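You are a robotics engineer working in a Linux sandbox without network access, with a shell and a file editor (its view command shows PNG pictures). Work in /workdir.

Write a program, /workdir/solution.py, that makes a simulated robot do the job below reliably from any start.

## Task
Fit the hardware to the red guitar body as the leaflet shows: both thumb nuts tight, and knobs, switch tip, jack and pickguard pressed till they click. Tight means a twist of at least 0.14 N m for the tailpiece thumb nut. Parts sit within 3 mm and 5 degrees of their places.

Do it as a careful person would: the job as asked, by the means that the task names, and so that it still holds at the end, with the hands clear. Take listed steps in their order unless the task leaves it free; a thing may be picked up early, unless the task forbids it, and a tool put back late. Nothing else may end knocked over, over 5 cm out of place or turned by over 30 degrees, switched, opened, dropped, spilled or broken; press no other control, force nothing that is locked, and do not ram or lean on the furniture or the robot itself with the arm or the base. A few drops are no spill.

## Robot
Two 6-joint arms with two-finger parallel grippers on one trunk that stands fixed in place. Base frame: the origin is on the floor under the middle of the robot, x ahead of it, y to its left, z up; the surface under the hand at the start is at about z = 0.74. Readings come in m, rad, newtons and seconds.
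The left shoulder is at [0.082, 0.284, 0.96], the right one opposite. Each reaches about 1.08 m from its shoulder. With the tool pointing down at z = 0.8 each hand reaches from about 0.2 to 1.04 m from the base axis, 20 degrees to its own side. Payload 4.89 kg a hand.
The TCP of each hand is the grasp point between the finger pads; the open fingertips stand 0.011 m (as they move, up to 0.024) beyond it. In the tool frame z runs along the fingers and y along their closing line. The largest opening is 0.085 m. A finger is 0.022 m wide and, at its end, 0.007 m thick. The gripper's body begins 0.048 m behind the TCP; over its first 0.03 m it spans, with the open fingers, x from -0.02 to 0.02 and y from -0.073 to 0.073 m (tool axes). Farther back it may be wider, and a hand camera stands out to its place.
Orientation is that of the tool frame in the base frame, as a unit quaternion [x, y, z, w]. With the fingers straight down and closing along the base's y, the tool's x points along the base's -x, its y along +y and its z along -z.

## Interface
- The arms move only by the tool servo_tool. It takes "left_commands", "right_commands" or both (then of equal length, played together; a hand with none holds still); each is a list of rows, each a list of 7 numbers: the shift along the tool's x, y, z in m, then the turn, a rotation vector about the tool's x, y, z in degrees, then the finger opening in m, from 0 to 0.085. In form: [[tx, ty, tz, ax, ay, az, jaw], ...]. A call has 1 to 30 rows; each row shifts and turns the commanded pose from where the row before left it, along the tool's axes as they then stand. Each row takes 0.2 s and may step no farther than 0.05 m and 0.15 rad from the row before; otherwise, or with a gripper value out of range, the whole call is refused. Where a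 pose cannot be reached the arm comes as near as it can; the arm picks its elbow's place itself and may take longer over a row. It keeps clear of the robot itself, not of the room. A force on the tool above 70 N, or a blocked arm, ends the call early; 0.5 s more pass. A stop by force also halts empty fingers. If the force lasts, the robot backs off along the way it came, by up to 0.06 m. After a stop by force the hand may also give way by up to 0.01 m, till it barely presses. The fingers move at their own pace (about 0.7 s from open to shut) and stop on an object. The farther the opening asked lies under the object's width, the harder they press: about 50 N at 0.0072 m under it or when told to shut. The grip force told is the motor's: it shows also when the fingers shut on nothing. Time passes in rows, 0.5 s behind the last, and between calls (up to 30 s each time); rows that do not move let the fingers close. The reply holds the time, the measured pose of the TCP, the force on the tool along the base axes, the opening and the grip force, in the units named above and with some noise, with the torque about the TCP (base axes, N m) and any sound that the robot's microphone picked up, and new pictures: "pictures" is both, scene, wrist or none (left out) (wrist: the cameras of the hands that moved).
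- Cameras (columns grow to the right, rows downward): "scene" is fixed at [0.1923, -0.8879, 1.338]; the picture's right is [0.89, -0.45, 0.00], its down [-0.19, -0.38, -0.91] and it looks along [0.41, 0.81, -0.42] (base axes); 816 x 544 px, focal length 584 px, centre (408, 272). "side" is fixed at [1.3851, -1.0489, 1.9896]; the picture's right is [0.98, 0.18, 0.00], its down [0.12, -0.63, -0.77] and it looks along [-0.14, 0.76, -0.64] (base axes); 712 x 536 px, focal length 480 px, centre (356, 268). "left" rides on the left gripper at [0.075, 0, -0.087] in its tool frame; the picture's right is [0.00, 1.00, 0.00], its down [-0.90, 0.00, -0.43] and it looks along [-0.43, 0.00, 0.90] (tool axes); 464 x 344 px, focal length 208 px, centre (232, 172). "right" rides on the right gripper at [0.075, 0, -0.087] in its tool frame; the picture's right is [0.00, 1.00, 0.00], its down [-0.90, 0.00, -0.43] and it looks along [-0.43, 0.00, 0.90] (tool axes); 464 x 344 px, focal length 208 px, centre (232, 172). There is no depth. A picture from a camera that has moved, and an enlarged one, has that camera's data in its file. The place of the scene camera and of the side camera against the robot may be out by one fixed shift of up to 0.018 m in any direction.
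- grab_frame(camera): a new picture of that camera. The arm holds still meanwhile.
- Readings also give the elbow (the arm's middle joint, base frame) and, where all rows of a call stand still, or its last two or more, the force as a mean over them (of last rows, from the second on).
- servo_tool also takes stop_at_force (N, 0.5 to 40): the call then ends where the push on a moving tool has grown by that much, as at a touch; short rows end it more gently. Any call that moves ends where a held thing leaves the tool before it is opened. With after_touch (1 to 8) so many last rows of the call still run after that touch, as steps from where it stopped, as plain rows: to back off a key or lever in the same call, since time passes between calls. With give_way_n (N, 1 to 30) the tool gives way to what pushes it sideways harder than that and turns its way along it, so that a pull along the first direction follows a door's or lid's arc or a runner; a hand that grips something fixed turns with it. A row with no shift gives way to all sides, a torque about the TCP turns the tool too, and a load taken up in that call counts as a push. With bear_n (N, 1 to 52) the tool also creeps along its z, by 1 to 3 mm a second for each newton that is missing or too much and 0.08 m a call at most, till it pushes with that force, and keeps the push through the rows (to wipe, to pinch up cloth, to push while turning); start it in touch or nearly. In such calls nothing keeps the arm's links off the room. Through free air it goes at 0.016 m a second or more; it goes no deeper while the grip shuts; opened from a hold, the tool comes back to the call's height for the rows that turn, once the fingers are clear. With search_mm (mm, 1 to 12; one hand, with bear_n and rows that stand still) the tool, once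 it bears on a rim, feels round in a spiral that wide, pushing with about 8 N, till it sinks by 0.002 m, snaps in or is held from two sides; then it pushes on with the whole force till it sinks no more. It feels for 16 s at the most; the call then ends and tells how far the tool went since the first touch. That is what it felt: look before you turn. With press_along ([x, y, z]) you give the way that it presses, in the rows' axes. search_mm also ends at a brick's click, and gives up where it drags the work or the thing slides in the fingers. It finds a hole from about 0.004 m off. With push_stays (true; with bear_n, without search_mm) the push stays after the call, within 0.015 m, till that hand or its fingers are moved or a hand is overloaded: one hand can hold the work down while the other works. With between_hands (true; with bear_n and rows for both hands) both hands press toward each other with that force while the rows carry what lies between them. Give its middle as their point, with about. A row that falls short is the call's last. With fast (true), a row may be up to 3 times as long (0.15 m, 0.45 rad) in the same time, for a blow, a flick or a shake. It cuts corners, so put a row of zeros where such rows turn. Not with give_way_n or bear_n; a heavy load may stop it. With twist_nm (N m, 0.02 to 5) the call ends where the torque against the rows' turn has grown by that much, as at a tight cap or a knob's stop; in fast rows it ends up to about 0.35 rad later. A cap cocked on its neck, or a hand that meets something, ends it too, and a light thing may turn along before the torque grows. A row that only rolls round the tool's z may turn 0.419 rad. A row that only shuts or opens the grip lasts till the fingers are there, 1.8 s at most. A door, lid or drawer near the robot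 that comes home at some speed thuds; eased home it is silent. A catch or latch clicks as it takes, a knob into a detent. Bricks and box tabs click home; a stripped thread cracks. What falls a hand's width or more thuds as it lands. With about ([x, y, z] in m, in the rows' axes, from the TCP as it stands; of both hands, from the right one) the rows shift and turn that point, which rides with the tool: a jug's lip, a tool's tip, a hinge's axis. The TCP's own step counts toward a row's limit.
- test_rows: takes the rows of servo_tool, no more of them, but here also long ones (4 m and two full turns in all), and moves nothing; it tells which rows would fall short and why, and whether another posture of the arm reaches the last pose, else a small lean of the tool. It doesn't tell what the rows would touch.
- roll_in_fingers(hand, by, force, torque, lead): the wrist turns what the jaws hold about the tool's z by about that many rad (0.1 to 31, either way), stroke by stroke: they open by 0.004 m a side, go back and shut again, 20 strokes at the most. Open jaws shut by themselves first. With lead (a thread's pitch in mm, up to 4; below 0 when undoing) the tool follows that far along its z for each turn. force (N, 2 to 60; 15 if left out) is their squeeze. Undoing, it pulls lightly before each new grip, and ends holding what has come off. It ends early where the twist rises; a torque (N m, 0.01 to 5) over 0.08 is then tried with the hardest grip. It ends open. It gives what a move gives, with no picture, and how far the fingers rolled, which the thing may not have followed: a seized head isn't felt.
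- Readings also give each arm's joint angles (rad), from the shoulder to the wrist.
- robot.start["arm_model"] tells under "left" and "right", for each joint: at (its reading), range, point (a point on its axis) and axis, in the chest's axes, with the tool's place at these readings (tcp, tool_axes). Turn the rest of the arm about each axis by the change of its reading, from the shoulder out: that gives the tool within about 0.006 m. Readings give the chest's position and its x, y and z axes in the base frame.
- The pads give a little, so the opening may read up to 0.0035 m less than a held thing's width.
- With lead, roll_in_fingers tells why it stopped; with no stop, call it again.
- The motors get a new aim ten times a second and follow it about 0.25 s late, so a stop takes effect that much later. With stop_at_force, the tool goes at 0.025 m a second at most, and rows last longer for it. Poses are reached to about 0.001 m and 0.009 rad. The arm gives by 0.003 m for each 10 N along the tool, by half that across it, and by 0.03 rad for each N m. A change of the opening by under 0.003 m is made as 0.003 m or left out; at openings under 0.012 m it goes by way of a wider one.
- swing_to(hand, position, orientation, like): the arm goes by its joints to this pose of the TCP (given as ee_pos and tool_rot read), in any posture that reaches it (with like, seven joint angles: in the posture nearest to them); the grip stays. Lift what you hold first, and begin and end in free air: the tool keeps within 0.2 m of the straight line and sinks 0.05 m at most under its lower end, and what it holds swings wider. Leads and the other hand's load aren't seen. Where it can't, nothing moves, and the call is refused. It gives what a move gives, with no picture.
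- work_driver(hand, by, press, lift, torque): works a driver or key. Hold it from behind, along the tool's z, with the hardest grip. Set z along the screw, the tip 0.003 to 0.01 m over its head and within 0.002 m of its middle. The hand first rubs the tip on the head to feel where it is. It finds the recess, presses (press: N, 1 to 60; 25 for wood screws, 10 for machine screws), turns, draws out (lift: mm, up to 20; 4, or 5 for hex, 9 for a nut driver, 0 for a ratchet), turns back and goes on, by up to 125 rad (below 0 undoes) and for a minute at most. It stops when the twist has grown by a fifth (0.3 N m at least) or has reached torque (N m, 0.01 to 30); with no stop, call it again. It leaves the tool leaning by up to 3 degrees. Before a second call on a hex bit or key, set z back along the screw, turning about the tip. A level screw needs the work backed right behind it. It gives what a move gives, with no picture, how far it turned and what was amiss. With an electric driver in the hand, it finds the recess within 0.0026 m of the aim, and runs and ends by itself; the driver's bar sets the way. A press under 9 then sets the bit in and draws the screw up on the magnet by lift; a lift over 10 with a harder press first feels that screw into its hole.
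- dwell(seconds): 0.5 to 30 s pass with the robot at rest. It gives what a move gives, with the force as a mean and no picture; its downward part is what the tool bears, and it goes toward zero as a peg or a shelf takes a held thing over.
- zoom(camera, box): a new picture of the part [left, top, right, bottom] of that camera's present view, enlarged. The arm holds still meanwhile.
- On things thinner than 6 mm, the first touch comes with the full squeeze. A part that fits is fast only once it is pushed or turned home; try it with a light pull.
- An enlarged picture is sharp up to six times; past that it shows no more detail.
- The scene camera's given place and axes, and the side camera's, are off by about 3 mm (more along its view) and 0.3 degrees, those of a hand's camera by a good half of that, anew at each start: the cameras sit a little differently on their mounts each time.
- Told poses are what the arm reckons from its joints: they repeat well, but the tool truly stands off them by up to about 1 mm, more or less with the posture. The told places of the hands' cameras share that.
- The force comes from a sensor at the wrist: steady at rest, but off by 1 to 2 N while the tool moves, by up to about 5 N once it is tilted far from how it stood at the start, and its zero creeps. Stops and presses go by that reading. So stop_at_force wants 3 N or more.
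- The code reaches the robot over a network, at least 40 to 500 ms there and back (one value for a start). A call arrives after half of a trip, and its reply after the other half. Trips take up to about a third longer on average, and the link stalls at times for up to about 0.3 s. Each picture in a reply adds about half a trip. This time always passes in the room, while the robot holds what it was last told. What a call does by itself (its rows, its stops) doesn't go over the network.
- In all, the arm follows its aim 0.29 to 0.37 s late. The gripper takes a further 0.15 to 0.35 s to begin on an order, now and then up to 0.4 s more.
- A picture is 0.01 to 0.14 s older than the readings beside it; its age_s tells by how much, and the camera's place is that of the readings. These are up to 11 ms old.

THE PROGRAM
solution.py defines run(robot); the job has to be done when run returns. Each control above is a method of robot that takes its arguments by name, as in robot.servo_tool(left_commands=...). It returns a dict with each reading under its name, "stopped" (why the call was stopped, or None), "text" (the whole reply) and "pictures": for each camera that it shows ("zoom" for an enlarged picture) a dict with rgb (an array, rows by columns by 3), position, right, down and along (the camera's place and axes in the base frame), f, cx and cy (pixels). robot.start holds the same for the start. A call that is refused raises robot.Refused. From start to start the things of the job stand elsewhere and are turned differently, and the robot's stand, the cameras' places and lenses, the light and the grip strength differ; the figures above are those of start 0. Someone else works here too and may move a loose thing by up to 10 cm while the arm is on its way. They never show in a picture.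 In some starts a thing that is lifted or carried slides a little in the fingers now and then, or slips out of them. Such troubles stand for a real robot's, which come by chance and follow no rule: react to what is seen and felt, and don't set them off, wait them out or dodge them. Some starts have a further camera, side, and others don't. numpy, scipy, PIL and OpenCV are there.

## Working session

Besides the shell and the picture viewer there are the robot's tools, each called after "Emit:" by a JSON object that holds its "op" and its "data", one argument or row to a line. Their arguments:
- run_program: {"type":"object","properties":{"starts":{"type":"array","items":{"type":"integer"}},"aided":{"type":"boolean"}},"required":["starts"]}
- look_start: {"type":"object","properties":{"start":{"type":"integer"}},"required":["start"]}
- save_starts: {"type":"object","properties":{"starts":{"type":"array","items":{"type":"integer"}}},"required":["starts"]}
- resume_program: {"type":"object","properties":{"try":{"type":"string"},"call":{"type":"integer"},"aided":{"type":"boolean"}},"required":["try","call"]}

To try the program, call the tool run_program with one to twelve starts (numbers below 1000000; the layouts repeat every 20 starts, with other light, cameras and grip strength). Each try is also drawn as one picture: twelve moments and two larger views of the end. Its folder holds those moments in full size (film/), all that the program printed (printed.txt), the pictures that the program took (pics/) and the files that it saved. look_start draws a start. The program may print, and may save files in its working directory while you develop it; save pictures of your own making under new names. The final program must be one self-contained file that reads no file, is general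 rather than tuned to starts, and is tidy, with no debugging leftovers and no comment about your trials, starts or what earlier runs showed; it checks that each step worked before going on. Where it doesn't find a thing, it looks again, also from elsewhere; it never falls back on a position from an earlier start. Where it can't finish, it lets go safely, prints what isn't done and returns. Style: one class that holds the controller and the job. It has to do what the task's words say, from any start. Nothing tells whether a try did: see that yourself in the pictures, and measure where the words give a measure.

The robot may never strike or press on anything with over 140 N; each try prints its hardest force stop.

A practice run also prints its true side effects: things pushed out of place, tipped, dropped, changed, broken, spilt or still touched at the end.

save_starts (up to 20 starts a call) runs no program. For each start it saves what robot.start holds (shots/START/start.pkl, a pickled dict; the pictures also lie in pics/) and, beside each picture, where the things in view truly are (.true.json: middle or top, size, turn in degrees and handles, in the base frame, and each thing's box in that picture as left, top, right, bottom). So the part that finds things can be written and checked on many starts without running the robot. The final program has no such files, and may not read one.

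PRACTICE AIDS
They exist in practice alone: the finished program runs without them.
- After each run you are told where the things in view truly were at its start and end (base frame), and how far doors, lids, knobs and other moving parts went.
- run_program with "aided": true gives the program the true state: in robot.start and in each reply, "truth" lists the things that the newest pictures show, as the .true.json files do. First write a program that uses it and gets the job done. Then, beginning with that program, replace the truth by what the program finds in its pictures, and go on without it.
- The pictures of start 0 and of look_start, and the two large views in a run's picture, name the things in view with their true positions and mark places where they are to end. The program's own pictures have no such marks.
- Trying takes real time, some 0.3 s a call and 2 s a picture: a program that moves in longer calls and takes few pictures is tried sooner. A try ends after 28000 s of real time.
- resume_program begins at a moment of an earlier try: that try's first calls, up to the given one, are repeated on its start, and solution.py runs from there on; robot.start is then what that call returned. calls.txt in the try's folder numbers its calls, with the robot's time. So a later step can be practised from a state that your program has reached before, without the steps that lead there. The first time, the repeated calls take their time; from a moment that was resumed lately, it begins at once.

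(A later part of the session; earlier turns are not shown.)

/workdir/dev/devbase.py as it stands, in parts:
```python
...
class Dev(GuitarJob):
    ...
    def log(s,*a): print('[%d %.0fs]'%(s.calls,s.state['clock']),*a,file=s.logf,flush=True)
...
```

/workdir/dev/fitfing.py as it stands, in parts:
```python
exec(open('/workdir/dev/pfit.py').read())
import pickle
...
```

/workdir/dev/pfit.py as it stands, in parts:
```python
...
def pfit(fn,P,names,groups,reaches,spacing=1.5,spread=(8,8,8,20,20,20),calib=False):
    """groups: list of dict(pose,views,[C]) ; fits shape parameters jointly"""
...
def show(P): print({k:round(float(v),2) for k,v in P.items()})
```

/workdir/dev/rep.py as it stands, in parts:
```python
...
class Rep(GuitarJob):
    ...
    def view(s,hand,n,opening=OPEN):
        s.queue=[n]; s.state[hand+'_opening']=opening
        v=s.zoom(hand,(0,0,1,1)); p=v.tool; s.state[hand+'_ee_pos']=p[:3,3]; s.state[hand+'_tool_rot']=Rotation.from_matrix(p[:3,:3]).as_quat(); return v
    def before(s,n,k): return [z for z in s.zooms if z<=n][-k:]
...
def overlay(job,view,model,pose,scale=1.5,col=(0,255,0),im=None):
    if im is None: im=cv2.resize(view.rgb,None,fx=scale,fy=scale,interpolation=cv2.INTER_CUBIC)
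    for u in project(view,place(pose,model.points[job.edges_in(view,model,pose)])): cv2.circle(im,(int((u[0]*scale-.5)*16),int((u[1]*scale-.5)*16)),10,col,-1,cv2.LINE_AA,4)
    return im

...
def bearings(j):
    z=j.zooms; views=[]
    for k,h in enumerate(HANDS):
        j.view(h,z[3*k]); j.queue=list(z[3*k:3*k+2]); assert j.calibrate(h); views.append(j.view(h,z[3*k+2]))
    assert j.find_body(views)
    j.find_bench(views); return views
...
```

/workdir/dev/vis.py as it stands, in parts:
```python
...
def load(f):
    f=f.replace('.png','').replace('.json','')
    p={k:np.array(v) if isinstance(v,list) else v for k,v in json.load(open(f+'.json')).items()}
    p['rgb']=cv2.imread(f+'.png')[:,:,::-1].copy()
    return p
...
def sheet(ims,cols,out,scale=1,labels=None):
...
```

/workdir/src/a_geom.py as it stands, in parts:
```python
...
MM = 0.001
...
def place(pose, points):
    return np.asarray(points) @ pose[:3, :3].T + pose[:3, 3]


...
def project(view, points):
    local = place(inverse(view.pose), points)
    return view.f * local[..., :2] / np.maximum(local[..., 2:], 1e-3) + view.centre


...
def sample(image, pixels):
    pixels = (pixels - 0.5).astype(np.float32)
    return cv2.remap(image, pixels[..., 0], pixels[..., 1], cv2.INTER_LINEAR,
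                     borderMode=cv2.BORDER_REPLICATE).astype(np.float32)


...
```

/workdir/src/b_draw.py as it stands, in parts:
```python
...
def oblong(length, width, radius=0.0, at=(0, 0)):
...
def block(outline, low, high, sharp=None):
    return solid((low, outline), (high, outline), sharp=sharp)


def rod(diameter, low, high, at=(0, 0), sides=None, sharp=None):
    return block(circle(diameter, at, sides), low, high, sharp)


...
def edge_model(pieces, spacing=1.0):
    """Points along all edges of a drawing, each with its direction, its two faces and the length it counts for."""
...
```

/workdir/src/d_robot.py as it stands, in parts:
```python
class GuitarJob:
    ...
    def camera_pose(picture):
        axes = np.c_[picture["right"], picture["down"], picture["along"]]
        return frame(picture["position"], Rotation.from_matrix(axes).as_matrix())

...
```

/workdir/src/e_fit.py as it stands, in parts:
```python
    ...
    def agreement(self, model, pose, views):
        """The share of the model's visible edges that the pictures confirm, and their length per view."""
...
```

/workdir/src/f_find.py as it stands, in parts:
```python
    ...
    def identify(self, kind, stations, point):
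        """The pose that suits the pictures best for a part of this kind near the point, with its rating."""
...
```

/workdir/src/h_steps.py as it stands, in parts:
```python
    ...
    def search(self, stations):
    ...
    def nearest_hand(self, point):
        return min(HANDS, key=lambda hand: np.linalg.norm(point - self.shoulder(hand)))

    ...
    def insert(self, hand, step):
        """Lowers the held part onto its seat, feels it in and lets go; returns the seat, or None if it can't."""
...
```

View /workdir/start0/pics/000_scene.png

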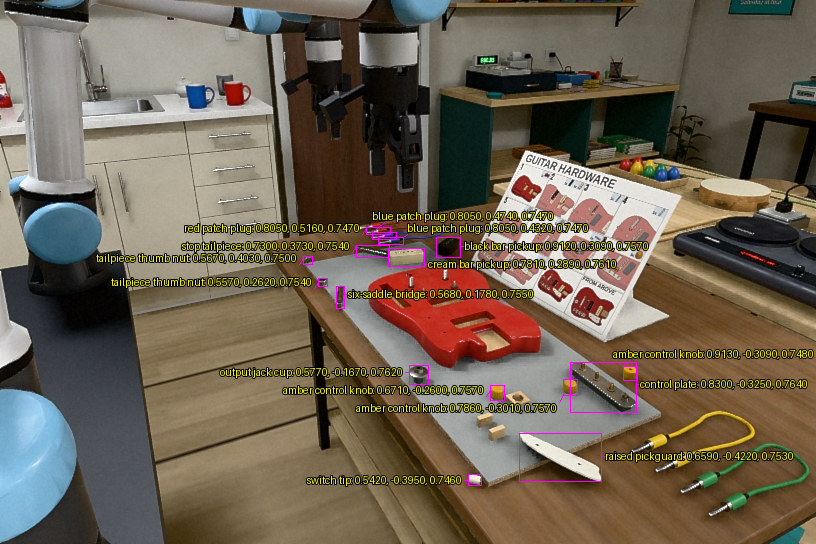

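```bash
cd /workdir; ls shots | tr '\n' ' '; cat dev/vis.py | head -40; python3 - <<'E'
import json,glob
d=json.load(open(glob.glob('shots/0/pics/*scene.true.json')[0]))
d=d if isinstance(d,list) else d['things']
for t in d: print({k:v for k,v in t.items()})
E
```

```text
0 1 10 100 101 102 103 104 105 106 108 109 11 110 111 112 12 13 14 15 16 17 18 19 2 3 4 5 6 7 8 9 import numpy as np, cv2, json, glob
def load(f):
    f=f.replace('.png','').replace('.json','')
    p={k:np.array(v) if isinstance(v,list) else v for k,v in json.load(open(f+'.json')).items()}
    p['rgb']=cv2.imread(f+'.png')[:,:,::-1].copy()
    return p
def proj(p,X):
    d=np.asarray(X,float)-p['position']
    z=d@p['along']
    return np.stack([p['cx']+p['f']*(d@p['right'])/z,p['cy']+p['f']*(d@p['down'])/z],-1)
def ray(p,u,v):
    d=p['along']+p['right']*(u-p['cx'])/p['f']+p['down']*(v-p['cy'])/p['f']
    return d/np.linalg.norm(d)
def onz(p,u,v,z):
    d=ray(p,u,v); return p['position']+d*(z-p['position'][2])/d[2]
def sheet(ims,cols,out,scale=1,labels=None):
    ims=[cv2.resize(i,None,fx=scale,fy=scale,interpolation=cv2.INTER_CUBIC if scale>1 else cv2.INTER_AREA) if scale!=1 else i for i in ims]
    h=max(i.shape[0] for i in ims); w=max(i.shape[1] for i in ims)
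    W=np.zeros((h*((len(ims)+cols-1)//cols),w*cols,3),np.uint8)
    for k,i in enumerate(ims):
        if i.ndim==2: i=np.dstack([i]*3)
        y,x=(k//cols)*h,(k%cols)*w
        W[y:y+i.shape[0],x:x+i.shape[1]]=i
        if labels: 
            cv2.putText(W,str(labels[k]),(x+3,y+14),0,0.5,(0,0,0),3); cv2.putText(W,str(labels[k]),(x+3,y+14),0,0.5,(255,255,0),1)
    cv2.imwrite(out,W[:,:,::-1])
def tri(obs):
    A=np.zeros((3,3));b=np.zeros(3)
    for p,(u,v) in obs:
        d=ray(p,u,v); M=np.eye(3)-np.outer(d,d); A+=M; b+=M@p['position']
    return np.linalg.solve(A,b)
def ortho(p,x0,x1,y0,y1,z,res):
    """rows: x from x1 down to x0 ; cols: y from y1 to y0"""
    xs=np.arange(x1,x0,-res); ys=np.arange(y1,y0,-res)
    X=np.stack([*np.meshgrid(xs,ys,indexing='ij'),np.full((len(xs),len(ys)),z)],-1)
    uv=proj(p,X).astype(np.float32)-0.5
    h,w=p['rgb'].shape[:2]
    m=(uv[...,0]>=0)&(uv[...,0]<w-1)&(uv[...,1]>=0)&(uv[...,1]<h-1)
    return cv2.remap(p['rgb'],uv[...,0],uv[...,1],cv2.INTER_LINEAR),m
{'name': 'cream bar pickup', 'centre': [0.781, 0.289, 0.761], 'size': [0.034, 0.084, 0.025], 'yaw': 77.0, 'tilt': 0, 'foot_top_z': [0.749, 0.774], 'box': [388, 248, 424, 266]}
{'name': 'black bar pickup', 'centre': [0.912, 0.309, 0.757], 'size': [0.034, 0.084, 0.025], 'yaw': 129.0, 'tilt': 7, 'foot_top_z': [0.74, 0.775], 'box': [436, 237, 460, 257]}
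{'name': 'six-saddle bridge', 'centre': [0.568, 0.178, 0.755], 'size': [0.013, 0.087, 0.013], 'yaw': 157.0, 'tilt': 0, 'foot_top_z': [0.749, 0.762], 'box': [336, 286, 344, 308]}
{'name': 'stop tailpiece', 'centre': [0.73, 0.373, 0.754], 'size': [0.018, 0.1, 0.011], 'yaw': -145.0, 'tilt': 0, 'foot_top_z': [0.749, 0.76], 'box': [356, 245, 389, 257]}
{'name': 'control plate', 'centre': [0.83, -0.325, 0.764], 'size': [0.132, 0.029, 0.031], 'yaw': -90.0, 'tilt': 0, 'foot_top_z': [0.749, 0.78], 'box': [570, 362, 636, 412]}
{'name': 'amber control knob', 'centre': [0.913, -0.309, 0.748], 'size': [0.022, 0.022, 0.016], 'yaw': -95.0, 'tilt': 180, 'foot_top_z': [0.74, 0.756], 'box': [623, 366, 637, 380]}
{'name': 'amber control knob', 'centre': [0.786, -0.301, 0.757], 'size': [0.022, 0.022, 0.016], 'yaw': 148.0, 'tilt': 0, 'foot_top_z': [0.749, 0.765], 'box': [563, 379, 577, 395]}
{'name': 'amber control knob', 'centre': [0.671, -0.26, 0.757], 'size': [0.022, 0.022, 0.016], 'yaw': 97.0, 'tilt': 0, 'foot_top_z': [0.749, 0.765], 'box': [490, 385, 504, 400]}
{'name': 'tailpiece thumb nut', 'centre': [0.557, 0.262, 0.754], 'size': [0.021, 0.021, 0.011], 'yaw': -99.0, 'tilt': 0, 'foot_top_z': [0.749, 0.76], 'box': [318, 278, 327, 286]}
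{'name': 'tailpiece thumb nut', 'centre': [0.567, 0.403, 0.75], 'size': [0.021, 0.021, 0.011], 'yaw': -175.0, 'tilt': 90, 'foot_top_z': [0.736, 0.763], 'box': [303, 256, 312, 264]}
{'name': 'switch tip', 'centre': [0.542, -0.395, 0.746], 'size': [0.012, 0.012, 0.016], 'yaw': 133.0, 'tilt': 90, 'foot_top_z': [0.74, 0.752], 'box': [468, 474, 481, 485]}
{'name': 'output jack cup', 'centre': [0.577, -0.167, 0.762], 'size': [0.032, 0.032, 0.027], 'yaw': 95.0, 'tilt': 0, 'foot_top_z': [0.749, 0.776], 'box': [409, 365, 428, 384]}
{'name': 'raised pickguard', 'centre': [0.659, -0.422, 0.753], 'size': [0.121, 0.049, 0.017], 'yaw': -55.0, 'tilt': 22, 'foot_top_z': [0.727, 0.778], 'box': [519, 433, 601, 481]}
{'name': 'blue patch plug', 'centre': [0.805, 0.432, 0.747], 'size': [0.014, 0.014, 0.07], 'yaw': -90.0, 'tilt': 90, 'foot_top_z': [0.74, 0.754], 'box': [378, 237, 403, 244]}
{'name': 'blue patch plug', 'centre': [0.805, 0.474, 0.747], 'size': [0.014, 0.014, 0.07], 'yaw': -90.0, 'tilt': 90, 'foot_top_z': [0.74, 0.754], 'box': [372, 232, 396, 239]}
{'name': 'red patch plug', 'centre': [0.805, 0.516, 0.747], 'size': [0.014, 0.014, 0.07], 'yaw': -90.0, 'tilt': 90, 'foot_top_z': [0.74, 0.754], 'box': [366, 227, 390, 234]}
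```

```bash
cd /workdir; python3 - <<'E'
exec(open('/workdir/dev/rep.py').read())
ims=[];lab=[]
for run in ['011_start100','011_start101','011_start103','011_start105','011_start106','011_start108','011_start109','011_start110','011_start111']:
    j=Rep(run); bearings(j)
    p=j.robot.start['pictures']['scene']
    v=SimpleNamespace(pose=j.camera_pose(p),f=p['f'],centre=np.array([p['cx'],p['cy']]))
    u,w=np.meshgrid(np.arange(-210,210,0.9),np.arange(297,0,-0.9))
    pts=place(j.stand,np.dstack([u,w*np.cos(np.radians(63)),3+w*np.sin(np.radians(63))])*MM)
    ims.append(sample(p['rgb'],project(v,pts)).astype(np.uint8)); lab.append(run[-3:])
sheet(ims,3,'view/leaf.png',1,lab)
E
```

```text
(no output)
```

View /workdir/view/leaf.png

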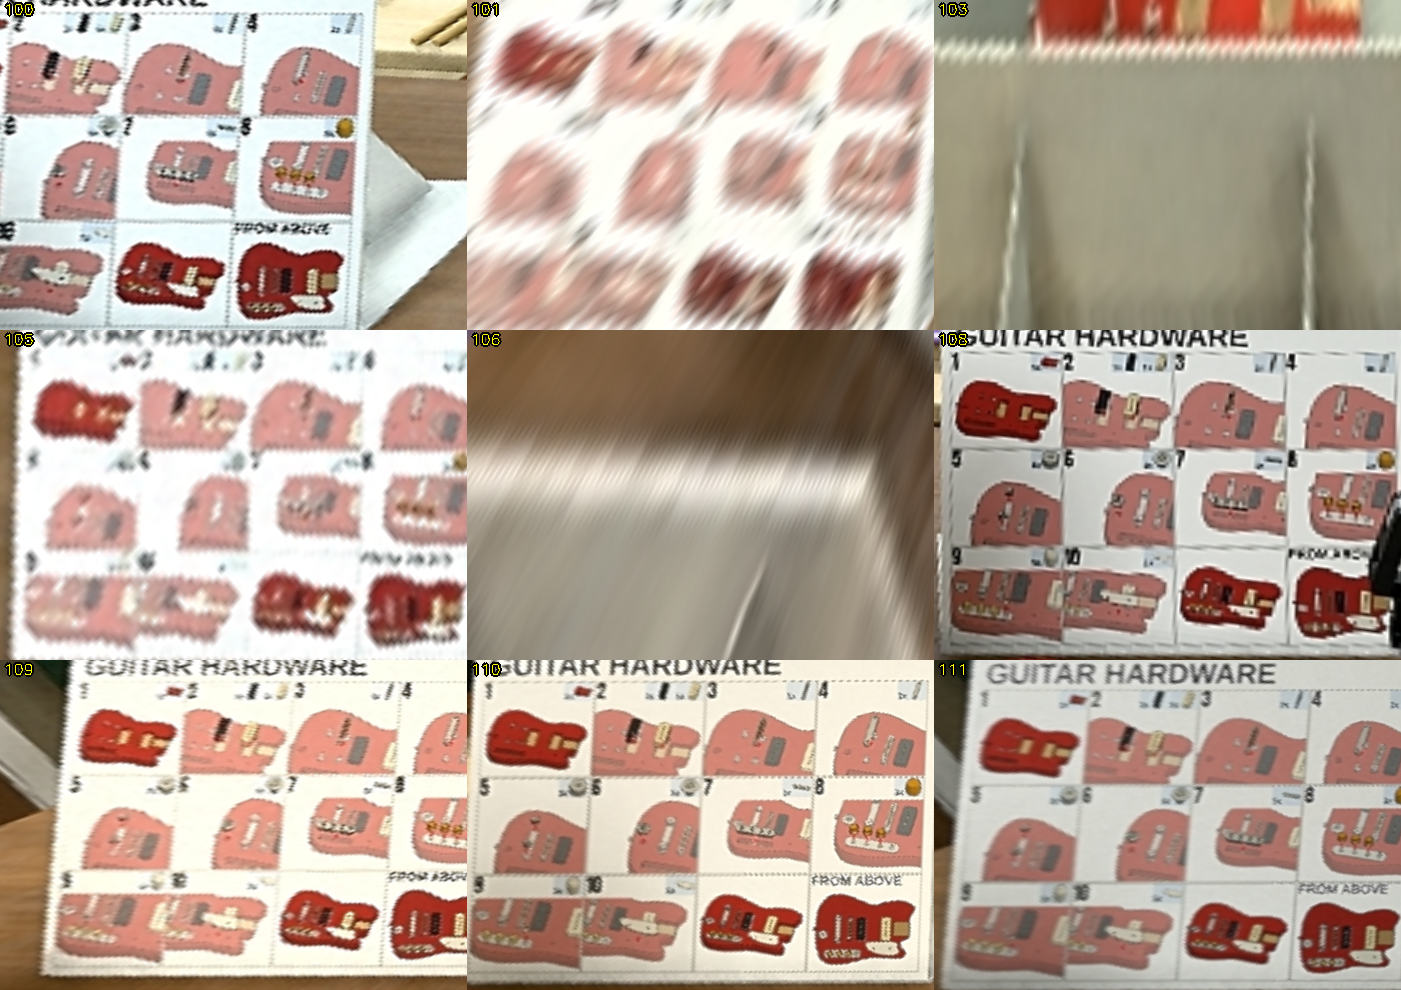

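```bash
cd /workdir; cat > dev/stat.py <<'E'
import re,glob,sys,collections
runs=sys.argv[1]; want=sys.argv[2:]
out=collections.defaultdict(list)
for d in sorted(glob.glob('/workdir/runs/'+runs+'*')):
    cur=None
    for l in open(d+'/log.txt'):
        m=re.search(r'inspect ([a-z ]+) \[',l)
        if m: cur=[d.split('start')[1]+':'+l[1:].split()[0]]; out[m.group(1)].append(cur); continue
        if cur is None: continue
        b=re.sub(r'\s+',' ',l.split('] ',1)[-1].strip()).replace('[ ','[').replace(' ]',']')
        if b.startswith('plan'): cur.append(re.sub(r'plan (\w+) (\w)\w+ cost \S+ lean (\d+) grip lean (\d+).*',r'\1 \2 \3/\4',b))
        elif b.startswith('held'): cur.append('H'+re.sub(r'held (\S+) (SLID )?(\[.*?\]) (\[.*?\]).*',r'\1\3',b))
        elif b.startswith(('felt','searched')): cur.append(b[0]+re.sub(r'\w+ (\[.*?\]).*',r'\1',b))
        elif b.startswith('EXAM'): cur.append('EX'+re.sub(r'.*share (\S+) aside (\S+) above (\S+) lean (\S+).*',r' \1 \2 \3 \4',b))
        elif b.startswith('TROUBLE'): cur.append('T:'+b[8:50])
for k in want:
    print('==',k)
    for c in out[k]: print(' '.join(c)[:260])
E
python3 dev/stat.py 011 'control plate' 'switch tip' jack
```

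```text
== control plate
101:395 seat r 1/0 H0.67[-1. -0.1 0.2] H0.79[0.4 0. -0.6] f[0. 0.9 12.] s[0.4 1.1 2.6] EX 0.77 0.2 0.5 0.5
106:427 seat r 1/0 H0.77[-0.2 -0.1 -0.1] H0.79[0.2 0. -0.] f[0.7 -0.4 13.9] s[-1.6 0. 2.6] EX 0.75 0.1 0.7 0.6
109:479 seat r 12/15 H0.70[-1. 0. 0.5] H0.67[0.1 -0.1 -0.2] f[-0.4 0.6 11.5] s[0.5 2.3 3.5] EX 0.76 0.6 0.4 0.5
110:567 seat r 1/0 H0.67[1.7 0. 1.9] T:the right hand was stopped: stopped in row
110:618 seat r 0/0 H0.71[1.5 -0.1 0.6] H0.79[0.5 0.1 -0.6] H0.80[0.1 -0. -0.1] f[-0.1 -0.2 13.3] s[-0.5 -1. 7.] EX 0.72 2.1 8.6 6.6 T:the control plate does not sit right
110:670 seat l 7/0 H0.74[1. 0.1 0.4] H0.73[0.1 -0. -0.3] f[0.2 -0.5 14.] s[0.3 0.6 7.] EX 0.74 1.7 7.9 6.5 T:the control plate does not sit right
110:713 seat l 7/0 H0.69[1.4 0.1 0.5] H0.76[0.2 -0. -0.1] f[0.4 -0.1 14.1] s[0.8 1.6 1.5] EX 0.75 0.1 0.5 0.3
112:517 seat r 7/0 T:the control plate is no longer where it wa
112:526 seat r 7/0 T:the fingers missed the control plate
112:547 seat r 7/0 T:the control plate is no longer where it wa
112:556 seat r 7/0 T:the fingers missed the control plate
112:577 seat r 7/0 T:the fingers missed the control plate
112:598 seat r 7/0 T:the fingers missed the control plate
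112:619 seat r 7/0 T:the fingers missed the control plate
112:640 seat r 7/0 T:the fingers missed the control plate
112:661 seat r 6/0 T:the fingers missed the control plate
112:682 seat r 6/0 T:the fingers missed the control plate
112:703 seat r 11/15 H0.32[-1. -0.2 4.7] T:the body is not where it was expected H0.39[6.8 -1. 5.8] H0.44[-0.1 -0.1 0.3] H0.44[-0.2 -0. 0.1] f[0.6 -0. 3.] s[3.2 0.7 2.1] EX 0.26 0.2 1.7 6.9 T:the control plate does not sit right
112:804 seat l 2/0 H0.74[-0.8 0.1 0.4] H0.76[-0.4 -0.1 -0.4] f[0.1 0.4 13.4] s[3.6 0.4 12.9] EX 0.50 2.1 16.0 2.5 T:the control plate does not sit right
112:847 seat l 0/0 H0.76[-1.4 0.1 0.3] H0.77[0. 0. 0.] f[-0.5 -0.7 14.3] s[0.4 2.6 13.2] EX 0.77 2.9 14.0 1.0 T:the control plate does not sit right
== switch tip
101:629 seat r 45/45 H0.65[0.1 -0.1 0.1] H0.57[-0. -0.1 0.] f[-0.6 0.3 3.7] s[0.6 -0.3 -1.7] EX 0.57 0.4 0.2 2.9
109:651 seat r 45/45 H0.75[-3.3 0. 4.2] H0.67[0.2 -0.1 -0.] f[-0.7 0.3 3.6] s[-1.5 -0.7 -9.1] EX 0.32 0.6 1.5 1.9 T:the switch tip does not sit right
110:993 seat r 46/45 H0.82[-0.2 -0. -0.1] H0.90[0. 0. -0.2] f[-0. 0.1 3.] s[-0.5 -0.5 -2.1] EX 0.64 0.4 -0.1 1.5
== jack
101:352 seat r 2/0 H0.81[-0.6 -0.1 -0.3] H0.78[0. 0. 0.1] f[0.5 -0.1 1.2] s[0.3 0.6 -0.5] EX 0.81 0.4 -0.5 0.5
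106:384 seat r 40/0 H0.73[-0.2 0.1 -0.1] H0.73[0.1 0.2 0.1] f[0.1 0.3 17.5] s[-1. 0.5 -0.6] EX 0.81 0.5 0.7 0.6
109:436 seat r 15/15 H0.73[-1. 0.1 0.2] H0.76[-0.3 -0. 0.3] f[0.2 -0.3 18.3] s[0. 0.5 -0.1] EX 0.74 0.4 0.4 0.3
110:393 seat r 1/0 H0.77[-0.4 0.1 -0.1] H0.75[-0.1 -0.1 0.3] f[-0.3 -0.1 6.7] T:the jack slipped out of the fingers
110:458 lying l 44/135 H0.60[0.7 -0.2 0.2] H0.45[-0.1 0. -0.]
110:489 T:the jack is not where it was expected
110:523 seat l 53/15 H0.66[-0.2 0.2 1.6] H0.81[0.3 0. -0.4] f[0.1 -0.3 0.6] s[-1.7 -0.2 -1.] EX 0.80 0.3 0.4 0.4
112:385 seat r 2/0 H0.41[-3.7 -0.3 3.1] H0.38[0.9 -0.5 -0.6] H0.37[-0. -0.1 -0.1] f[0.1 -0.3 15.7] s[-0.7 3.4 14.3] EX 0.76 1.9 18.2 0.2 EX 0.78 2.2 18.5 0.2 EX 0.78 2.2 18.3 0.4 T:the jack does not sit right
112:473 seat l 0/0 H0.84[-0.2 -0.1 0.3] H0.81[-0.1 0. 0.2] f[-0. -0.2 1.] s[0.3 -1.3 -0.8] EX 0.84 0.2 0.3 0.3
```

```bash
cd /workdir; ls runs/011_start1{01,06,09,10}/o*plate*; python3 - <<'E'
import sys; sys.path.insert(0,'/workdir/dev')
from vis import *
fs=sorted(glob.glob('/workdir/runs/011_start101/o*held_control*'))[:1]+sorted(glob.glob('/workdir/runs/011_start110/o*held_control*'))[1:3]+sorted(glob.glob('/workdir/runs/011_start110/o*insp_control*'))[1:2]
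sheet([cv2.imread(f)[...,::-1] for f in fs],2,'/workdir/view/a.png',1,[f[-45:] for f in fs])
E
```

```text
runs/011_start101/o0395_insp_control_plate.jpg
runs/011_start101/o0410_held_control_plate.jpg
runs/011_start101/o0418_held_control_plate.jpg
runs/011_start101/o0432_exam_control_plate.jpg
runs/011_start106/o0427_insp_control_plate.jpg
runs/011_start106/o0442_held_control_plate.jpg
runs/011_start106/o0450_held_control_plate.jpg
runs/011_start106/o0464_exam_control_plate.jpg
runs/011_start109/o0479_insp_control_plate.jpg
runs/011_start109/o0494_held_control_plate.jpg
runs/011_start109/o0502_held_control_plate.jpg
runs/011_start109/o0516_exam_control_plate.jpg
runs/011_start110/o0567_insp_control_plate.jpg
runs/011_start110/o0582_held_control_plate.jpg
runs/011_start110/o0618_insp_control_plate.jpg
runs/011_start110/o0633_held_control_plate.jpg
runs/011_start110/o0641_held_control_plate.jpg
runs/011_start110/o0649_held_control_plate.jpg
runs/011_start110/o0663_exam_control_plate.jpg
runs/011_start110/o0670_insp_control_plate.jpg
runs/011_start110/o0685_held_control_plate.jpg
runs/011_start110/o0693_held_control_plate.jpg
runs/011_start110/o0707_exam_control_plate.jpg
runs/011_start110/o0713_insp_control_plate.jpg
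runs/011_start110/o0728_held_control_plate.jpg
runs/011_start110/o0736_held_control_plate.jpg
runs/011_start110/o0750_exam_control_plate.jpg
```

View /workdir/view/a.png

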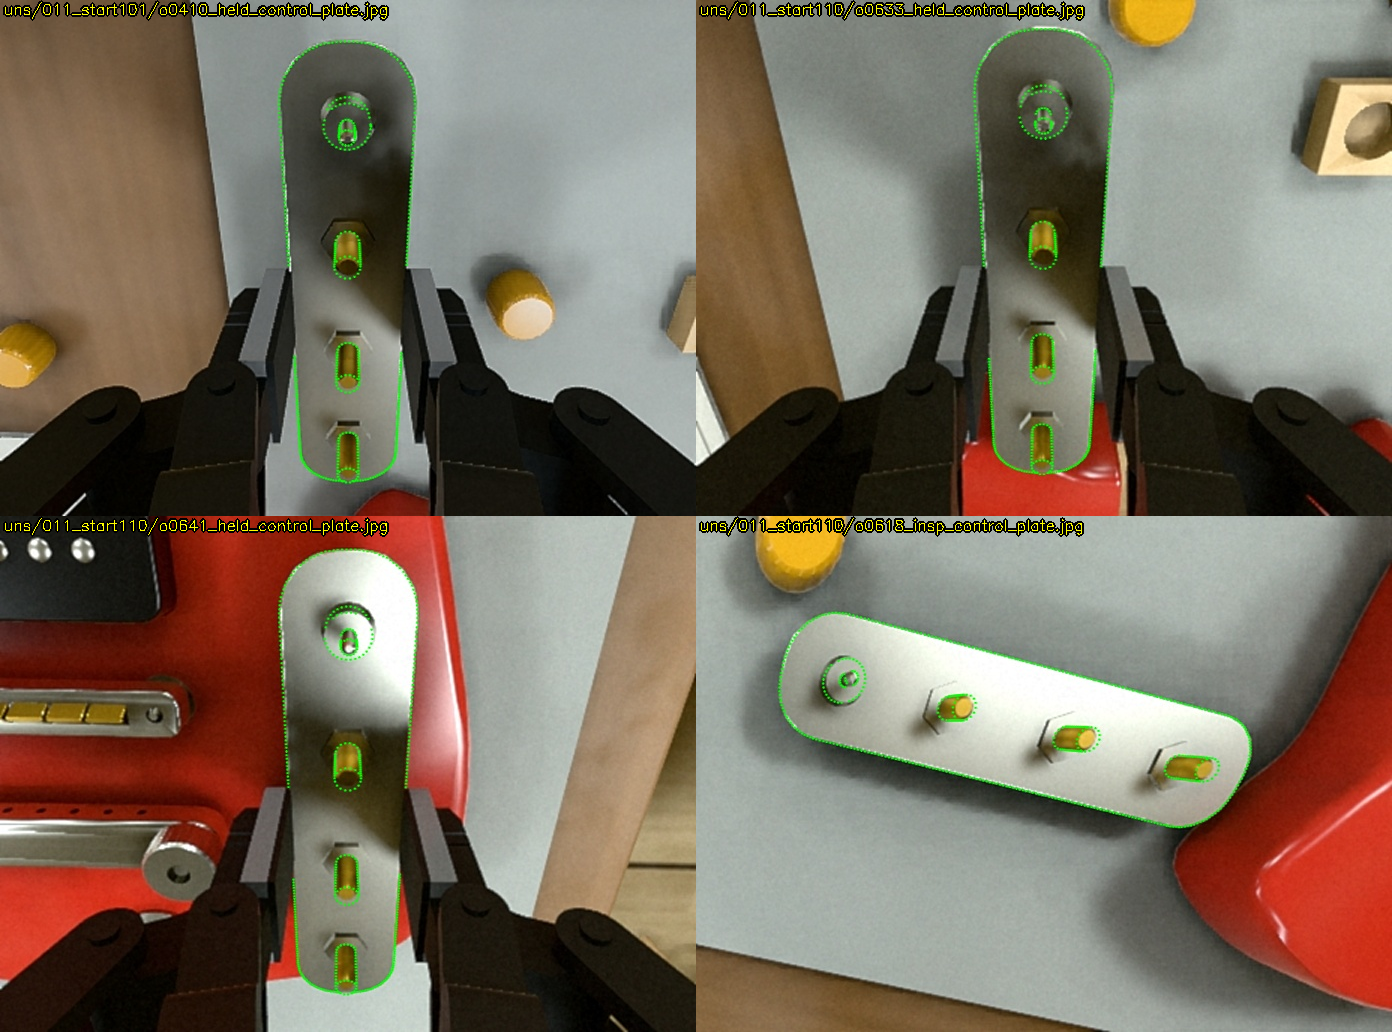

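```bash
cd /workdir; cat dev/fitparts.py | head -70; cat dev/pfit.py; python3 - <<'E'
exec(open('/workdir/dev/rep.py').read())
j=Rep('011_start110'); bearings(j)
ims=[j.view('right',n).rgb for n in j.before(618,3)]
j2=Rep('011_start101'); bearings(j2)
ims+=[j2.view('right',n).rgb for n in j2.before(395,3)]
sheet(ims,3,'view/a.png',1.3)
E
```

```text
exec(open('/workdir/dev/fitfing.py').read().split("if __name__")[0])
cal=pickle.load(open('/workdir/dev/cal2.pkl','rb'))
def pickup(L,W,r,lo,hi,c,pd,pp,pz):
    return [solid((lo,oblong(L,W,r)),(hi-c,oblong(L,W,r)),(hi,oblong(L-2*c,W-2*c,r-c)),sharp=(0,2))]+[mark(circle(pd,((k-2.5)*pp,0)),pz) for k in range(6)]
def bridge(L,W,r,lo,hi,c,hd,hx,sl,sw,sh,sp):
    P=[solid((lo,oblong(L,W,r)),(hi-c,oblong(L,W,r)),(hi,oblong(L-2*c,W-2*c,r-c)),sharp=(0,))]
    P+=[mark(circle(hd,(s*hx,0)),hi) for s in (1,-1)]
    P+=[solid((hi,oblong(sl,sw,0,((k-2.5)*sp,0))),(sh,oblong(sl,0.3,0,((k-2.5)*sp,0))),sharp=(0,)) for k in range(6)]
    return P
def tail(L,W,r,lo,hi,c,d,hd,hx,sd,sz,sp):
    P=[solid((lo,oblong(L,W,r)),(hi-d,oblong(L,W,r)),(hi,oblong(L-2*c,W-2*c,r-c+1e-9) if r-c>7 else oblong(L,W,r)*[(L-2*c)/L,(W-2*c)/W]),sharp=(0,))]
    P+=[mark(circle(hd,(s*hx,0)),hi) for s in (1,-1)]
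    for s in (1,-1):
        P+=[turned(mark(circle(sd,((k-2.5)*sp,sz),8),W/2),np.array([[s,0,0],[0,0,-s],[0,1,0]],float)) for k in range(6)]
    return P
def nut(D,lo,hi,c,hd):
    return [solid((lo,circle(D)),(hi-c,circle(D)),(hi,circle(D-2*c)),sharp=(0,2)),mark(circle(hd),hi),mark(circle(hd),lo,-1)]
def jack(sd,lo,fd,f0,f1,f2,hd,hi,od):
    return [rod(sd,lo,f0,sharp=(0,)),solid((f0,circle(fd)),(f1,circle(fd)),(f2,circle(19)),sharp=(0,)),rod(hd,f2,hi,sides=6),mark(circle(od),hi)]
def plate(L,W,r,bl,bw,lo,p0,p1,s0,sp,sd,st,lx,ld,lt,cd,ct):
    return [block(oblong(bl,bw),lo,p0,sharp=(0,)),block(oblong(L,W,r),p0,p1,sharp=(1,))]+[rod(sd,p1+2,st,(s0+k*sp,0),sharp=(1,)) for k in range(3)]+[rod(cd,p1,ct,(lx,0),sharp=(1,)),rod(ld,ct,lt,(lx,0),sharp=(1,))]
def knob(d0,d1,d2,lo,m,hi,hd,db,zb):
    return [solid((lo,circle(d0)),(zb,circle(db)),(m,circle(d1)),(hi,circle(d2)),sharp=(0,3)),mark(circle(hd),lo,-1)]
def tip(d0,d1,d2,lo,l1,m,hi,hd):
    return [solid((lo,circle(d0,sides=24)),(l1,circle(d1,sides=24)),(m,circle(d1,sides=24)),(hi,circle(d2,sides=24)),sharp=(0,3)),mark(circle(hd),lo,-1)]
SP=dict(
 pickup=(pickup,dict(L=84,W=34,r=6,lo=-12.5,hi=11.5,c=0.6,pd=5,pp=10.2,pz=11.8),['lo','c'],'pickup'),
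 bridge=(bridge,dict(L=87,W=13,r=4,lo=-6.5,hi=3,c=1,hd=4.4,hx=37,sl=9.4,sw=6,sh=6.5,sp=10.4),['lo','c'],'bridge'),
 tail=(tail,dict(L=100,W=18,r=7.5,lo=-5.5,hi=5.5,c=2.5,d=2.5,hd=6.6,hx=41,sd=2.4,sz=-0.5,sp=10.4),['lo'],'stop'),
 nut=(nut,dict(D=21,lo=-5.5,hi=5.5,c=0.7,hd=6.4),['lo'],'nut'),
 jack=(jack,dict(sd=15,lo=-13.5,fd=32,f0=3.5,f1=5.5,f2=7.5,hd=17.5,hi=13.5,od=6.4),['lo','f2'],'jack'),
 plate=(plate,dict(L=132,W=29,r=13,bl=114,bw=20.5,lo=-15.5,p0=-0.8,p1=0.7,s0=-46,sp=33,sd=6,st=14.7,lx=50,ld=3,lt=15.5,cd=9,ct=6.3),['lo'],'plate'),
 knob=(knob,dict(d0=21,d1=20.5,d2=17,lo=-8,m=5.8,hi=8,hd=6,db=22,zb=-3),['lo'],'knob'),
 tip=(tip,dict(d0=10,d1=12,d2=7,lo=-8,l1=-6.5,m=4,hi=8,hd=3.3),['lo'],'tip'))
def groups(key,fn,P):
    G=[]; m=edge_model(fn(**P),1.0)
    for s in (40,47,50,51):
        r=Run(s)
        for t in r.thing(key):
            vs=r.views(lambda g:g[0]=='part' and g[1]==t['name'] and g[2]==tuple(t['centre']))
            if len(vs)<2: continue
            vs=[mk(v,cal[s,v['hand']][0]) for v in vs]
            if key=='tip': Rs=[turn('z',a)@turn('y',90) for a in range(0,360,20)]
            elif key=='jack': Rs=[turn('z',a) for a in range(0,60,15)]
            elif key in('nut','knob'): Rs=[np.eye(3),turn('x',180)][:1+(key=='knob')] if t['tilt']<10 or t['tilt']>170 else [turn('z',a)@turn('y',90) for a in range(0,360,20)]
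            else: Rs=[turn('z',t['yaw']+a) for a in (0,90,180,270)]
            ps=[j.fit(m,frame(t['centre'],R),vs,(2.5,1.5,1),(frame(t['centre'],R),np.eye(3),(2,2,2,.05,.05,9) if t['tilt']==0 else (2,2,2,20,20,20))) for R in Rs]
            sc=[j.agreement(m,p,vs)[0] for p in ps]; k=int(np.argmax(sc))
            G.append(dict(s=s,pose=ps[k],views=vs,t=t,spread=(8,8,8,.01,.01,20) if t['tilt']==0 else (8,8,8,20,20,20)))
    return G
if __name__=='__main__':
  ims=[]
  for name in sys.argv[1:]:
    fn,P,fixed,key=SP[name]
    G=groups(key,fn,P)
    # each view gets its own small shift, since the arm stands off by up to 1 mm
    for rnd in range(3):
        P=pfit(fn,P,[k for k in P if k not in fixed],G,[1.2,1,.8,.6] if rnd==0 else [.7,.5,.5,.4],1.0)
        m=edge_model(fn(**P),1.0)
        for g in G:
            for v in g['views']:
                ax=v.pose[:3,:3]; p=j.fit(m,g['pose'],[v],(1,0.6,0.4),(g['pose'],ax,(.5,.5,.05,.02,.02,.02)))
                v.pose=shifted(v.pose,g['pose'][:3,3]-p[:3,3])
    print(name); show(P)
    for g in G: print('  ',g['s'],((g['pose'][:3,3]-g['t']['centre'])*1e3).round(1),'z %.4f'%g['pose'][2,3],'tilt %.1f'%angle(g['pose'][:3,2],UP),g['t']['tilt'],[round(float(j.agreement(m,g['pose'],[v])[0]),2) for v in g['views']])
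    g=G[1 if name!='nut' else 2]
    ims+=[draw(v,m,g['pose'],2)[60:-60,80:-80] for v in g['views'][:3]]
  sheet(ims,3,'/workdir/view/a.png',0.8)
import sys; sys.path.insert(0,'/workdir/dev')
import data, copy
from data import Run, sheet, flat
exec(open('/workdir/dev/old_a_geom.py').read()+open('/workdir/dev/old_b_draw.py').read()+'class J:\n'+open('/workdir/dev/old_d_fit.py').read())
j=J()
def mk(v,C=None):
    return SimpleNamespace(rgb=v['rgb'],told=v['pose'],pose=v['pose'] if C is None else v['pose']@C,f=v['f'],centre=v['centre'],blurred={},hand=v['hand'],tag=v['tag'],tool=v['tool'],
        blockers=[moved_planes(v['tool'],box_planes(b+np.array([[-1.5e-3]*3,[1.5e-3]*3]))) for b in hand_boxes(0.085)[:7]])
def draw(v,model,pose,scale=2,crop=None,col=(0,255,0)):
    im=cv2.resize(v.rgb,None,fx=scale,fy=scale,interpolation=cv2.INTER_CUBIC)
    for u in project(v,place(pose,model.points[j.edges_in(v,model,pose)])): cv2.circle(im,(int((u[0]*scale-.5)*16),int((u[1]*scale-.5)*16)),14,col,-1,cv2.LINE_AA,4)
    return im
def pjac(fn,P,names,spacing):
    m=edge_model(fn(**P),spacing); D=[]
    for n in names:
        for e in (1e-4,-1e-4):
            m2=edge_model(fn(**{**P,n:P[n]+e}),spacing)
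            if len(m2.points)==len(m.points): break
        D.append((m2.points-m.points)/e)
    return m,np.array(D)
def pfit(fn,P,names,groups,reaches,spacing=1.5,spread=(8,8,8,20,20,20),calib=False):
    """groups: list of dict(pose,views,[C]) ; fits shape parameters jointly"""
    P=dict(P); K=len(names)
    for reach in reaches:
        m,D=pjac(fn,P,names,spacing)
        L=np.eye(K)/2.0**2; Rr=np.zeros(K); keep=[]
        for g in groups:
            n=12 if calib else 6
            sp=np.array(g.get('spread',spread))*np.repeat([MM,np.pi/180],3)
            A=np.zeros((n+K,n+K)); b=np.zeros(n+K); A[:6,:6]=np.diag(1/sp**2)
            if calib:
                s=np.repeat([1.5*MM,0.003],3); A[6:12,6:12]=np.diag(1/s**2); b[6:12]=-np.r_[g['C'][:3,3],rotvec(g['C'][:3,:3])]/s**2
            for v in g['views']:
                idx=j.edges_in(v,m,g['pose'])
                if not len(idx): continue
                mt=j.match_edges(v,m,g['pose'],idx,reach*MM)
                Jc=[mt.gradient,np.cross(mt.points-g['pose'][:3,3],mt.gradient)]
                if calib: Jc+=[-mt.gradient@v.pose[:3,:3],-np.cross(mt.points-v.pose[:3,3],mt.gradient)@v.pose[:3,:3]]
                Jc.append(np.einsum('knc,nc->nk',D[:,idx],mt.gradient@g['pose'][:3,:3]) if K else np.zeros((len(idx),0)))
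                a,bb=j.normal_equations(mt,np.hstack(Jc),reach*MM); A+=a; b+=bb
            Ai=np.linalg.inv(A[:n,:n]); L+=A[n:,n:]-A[n:,:n]@Ai@A[:n,n:]; Rr+=b[n:]-A[n:,:n]@Ai@b[:n]; keep.append((Ai,A[:n,n:],b[:n]))
        dp=np.linalg.solve(L,Rr) if K else np.zeros(0)
        for n_,d in zip(names,dp): P[n_]+=d
        for g,(Ai,B,b) in zip(groups,keep):
            c=Ai@(b-B@dp); g['pose']=frame(g['pose'][:3,3]+c[:3],spin(c[3:6])@g['pose'][:3,:3])
            if calib:
                g['C']=g['C']@frame(c[6:9],spin(c[9:]))
                for v in g['views']: v.pose=v.told@g['C']
    return P
def show(P): print({k:round(float(v),2) for k,v in P.items()})
```

View /workdir/view/a.png

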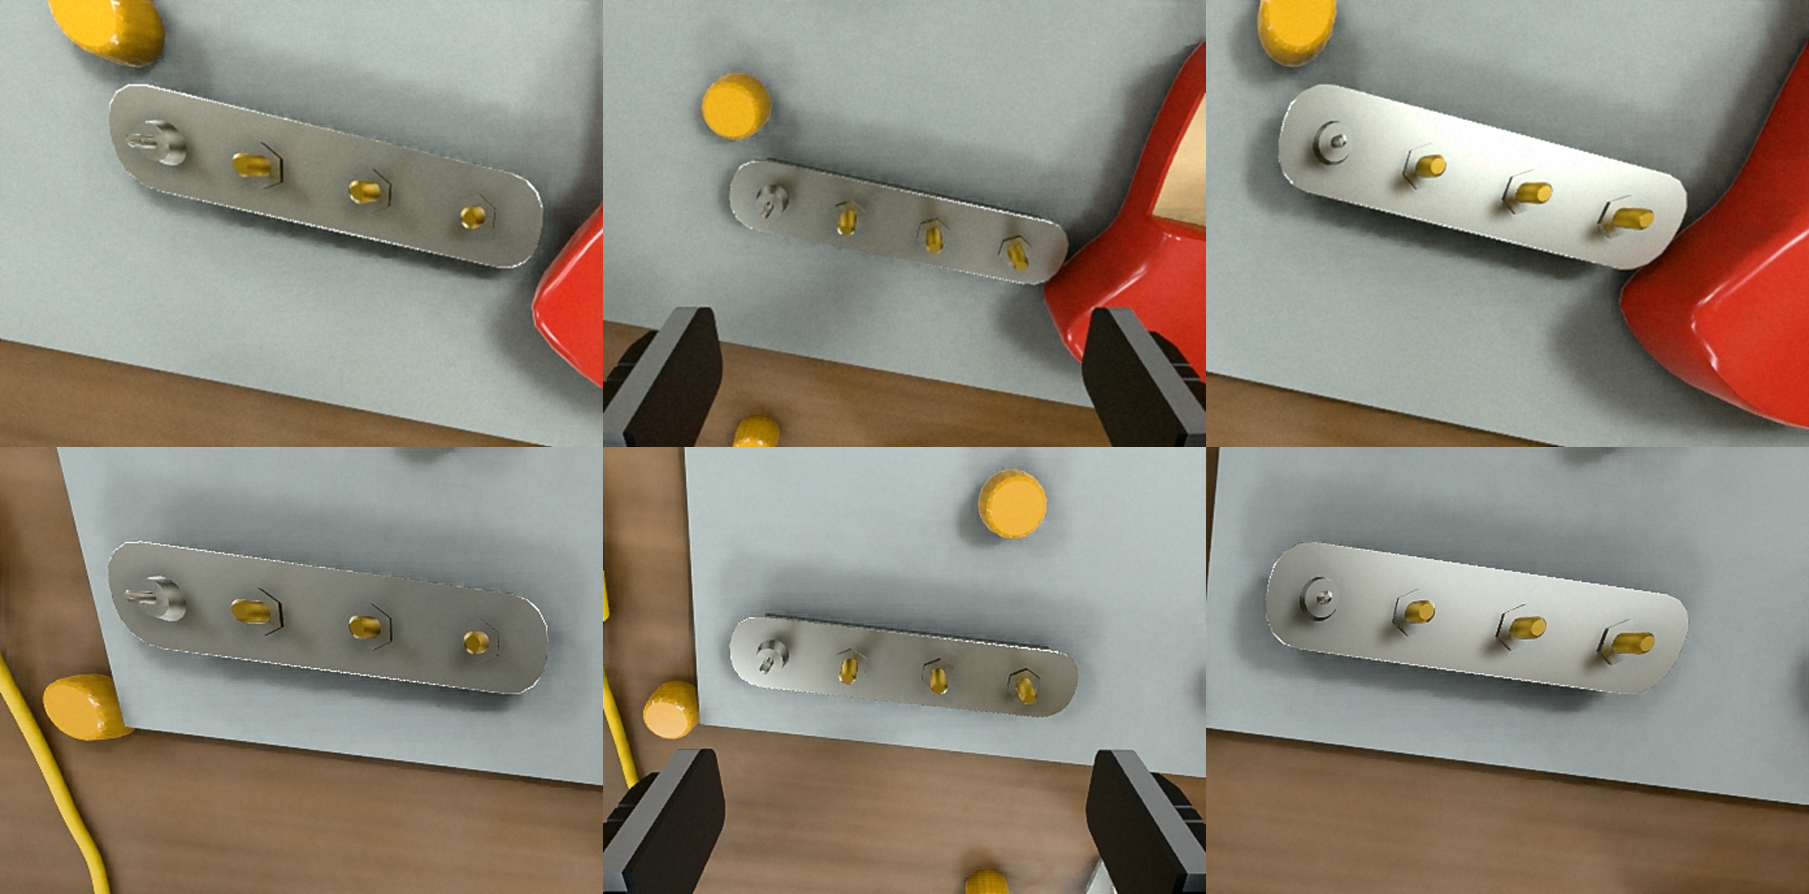

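```bash
cd /workdir; cat > dev/bundle.py <<'E'
exec(open('/workdir/dev/rep.py').read())
src=open('/workdir/dev/pfit.py').read()
exec(src[src.index('def pjac'):])
def groups(name,runs,limit=99):
    G=[]
    for run in runs:
        j=Rep(run)
        try: bearings(j)
        except AssertionError: continue
        lines=open(j.dir+'/log.txt').read().split('\n'); n=0
        for i,l in enumerate(lines):
            m=re.match(r'\[(\d+) \S+ inspect %s \[(.*?)\] tilt (\S+) share (\S+)'%name,l)
            if m and float(m.group(4))>0.5 and n<limit:
                p=np.array(m.group(2).split(),float)*MM; hand=j.nearest_hand(p)
                vs=[j.view(hand,k) for k in j.before(int(m.group(1)),3)]
                s=j.identify(j.kinds[name],[[v] for v in vs],p)
                if s: G.append(dict(s=run,call=int(m.group(1)),hand=hand,pose=s.pose,views=vs)); n+=1
    return j,G
E
cat > /tmp/b1.py <<'E'
exec(open('/workdir/dev/bundle.py').read())
j,G=groups('control plate',['010_start107','011_start101','011_start106','011_start109','011_start110'],2)
def plate(L,W,r,p0,s0,s1,s2,sd,st,lx,ld,lt,cd,ct,hd,ht):
    P=[block(oblong(113.6,20.4),-15.3,p0,sharp=(0,)),block(oblong(L,W,r),p0,0,sharp=(1,)),rod(cd,0,ct,(lx,0),sharp=(1,)),rod(ld,ct,lt,(lx,0),sharp=(1,))]
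    return P+[rod(sd,ht,st,(x,0),sharp=(1,)) for x in (s0,s1,s2)]+[rod(hd,0,ht,(x,0),sides=6,sharp=(1,)) for x in (s0,s1,s2)]
P0=dict(L=131.8,W=29.4,r=12.9,p0=-1.5,s0=-45,s1=-12,s2=21,sd=5.7,st=14,lx=50,ld=3.1,lt=14.7,cd=9.85,ct=6.35,hd=12,ht=1.5)
for g in G: print(g['s'],g['call'],P(g['pose']))
for rnd in range(4):
    P0=pfit(plate,P0,list(P0),G,[2,1.5,1.2,1,.8,.6] if rnd<2 else [.7,.5,.5,.4],1.0); show(P0)
m=edge_model(plate(**P0))
for g in G: print(g['s'],g['call'],P(g['pose']),[round(j.agreement(m,g['pose'],[v])[0],2) for v in g['views']])
sheet([overlay(j,v,m,g['pose'],1.3) for g in G[3:5] for v in g['views']],3,'/workdir/view/a.png',1)
E
OMP_NUM_THREADS=1 python3 /tmp/b1.py
```

```text
Traceback (most recent call last):
  File "/tmp/b1.py", line 2, in <module>
    j,G=groups('control plate',['010_start107','011_start101','011_start106','011_start109','011_start110'],2)
        ~~~~~~^^^^^^^^^^^^^^^^^^^^^^^^^^^^^^^^^^^^^^^^^^^^^^^^^^^^^^^^^^^^^^^^^^^^^^^^^^^^^^^^^^^^^^^^^^^^^^^^
  File "<string>", line 7, in groups
  File "<string>", line 17, in __init__
FileNotFoundError: [Errno 2] No such file or directory: '/workdir/shots/107/start.pkl'
```

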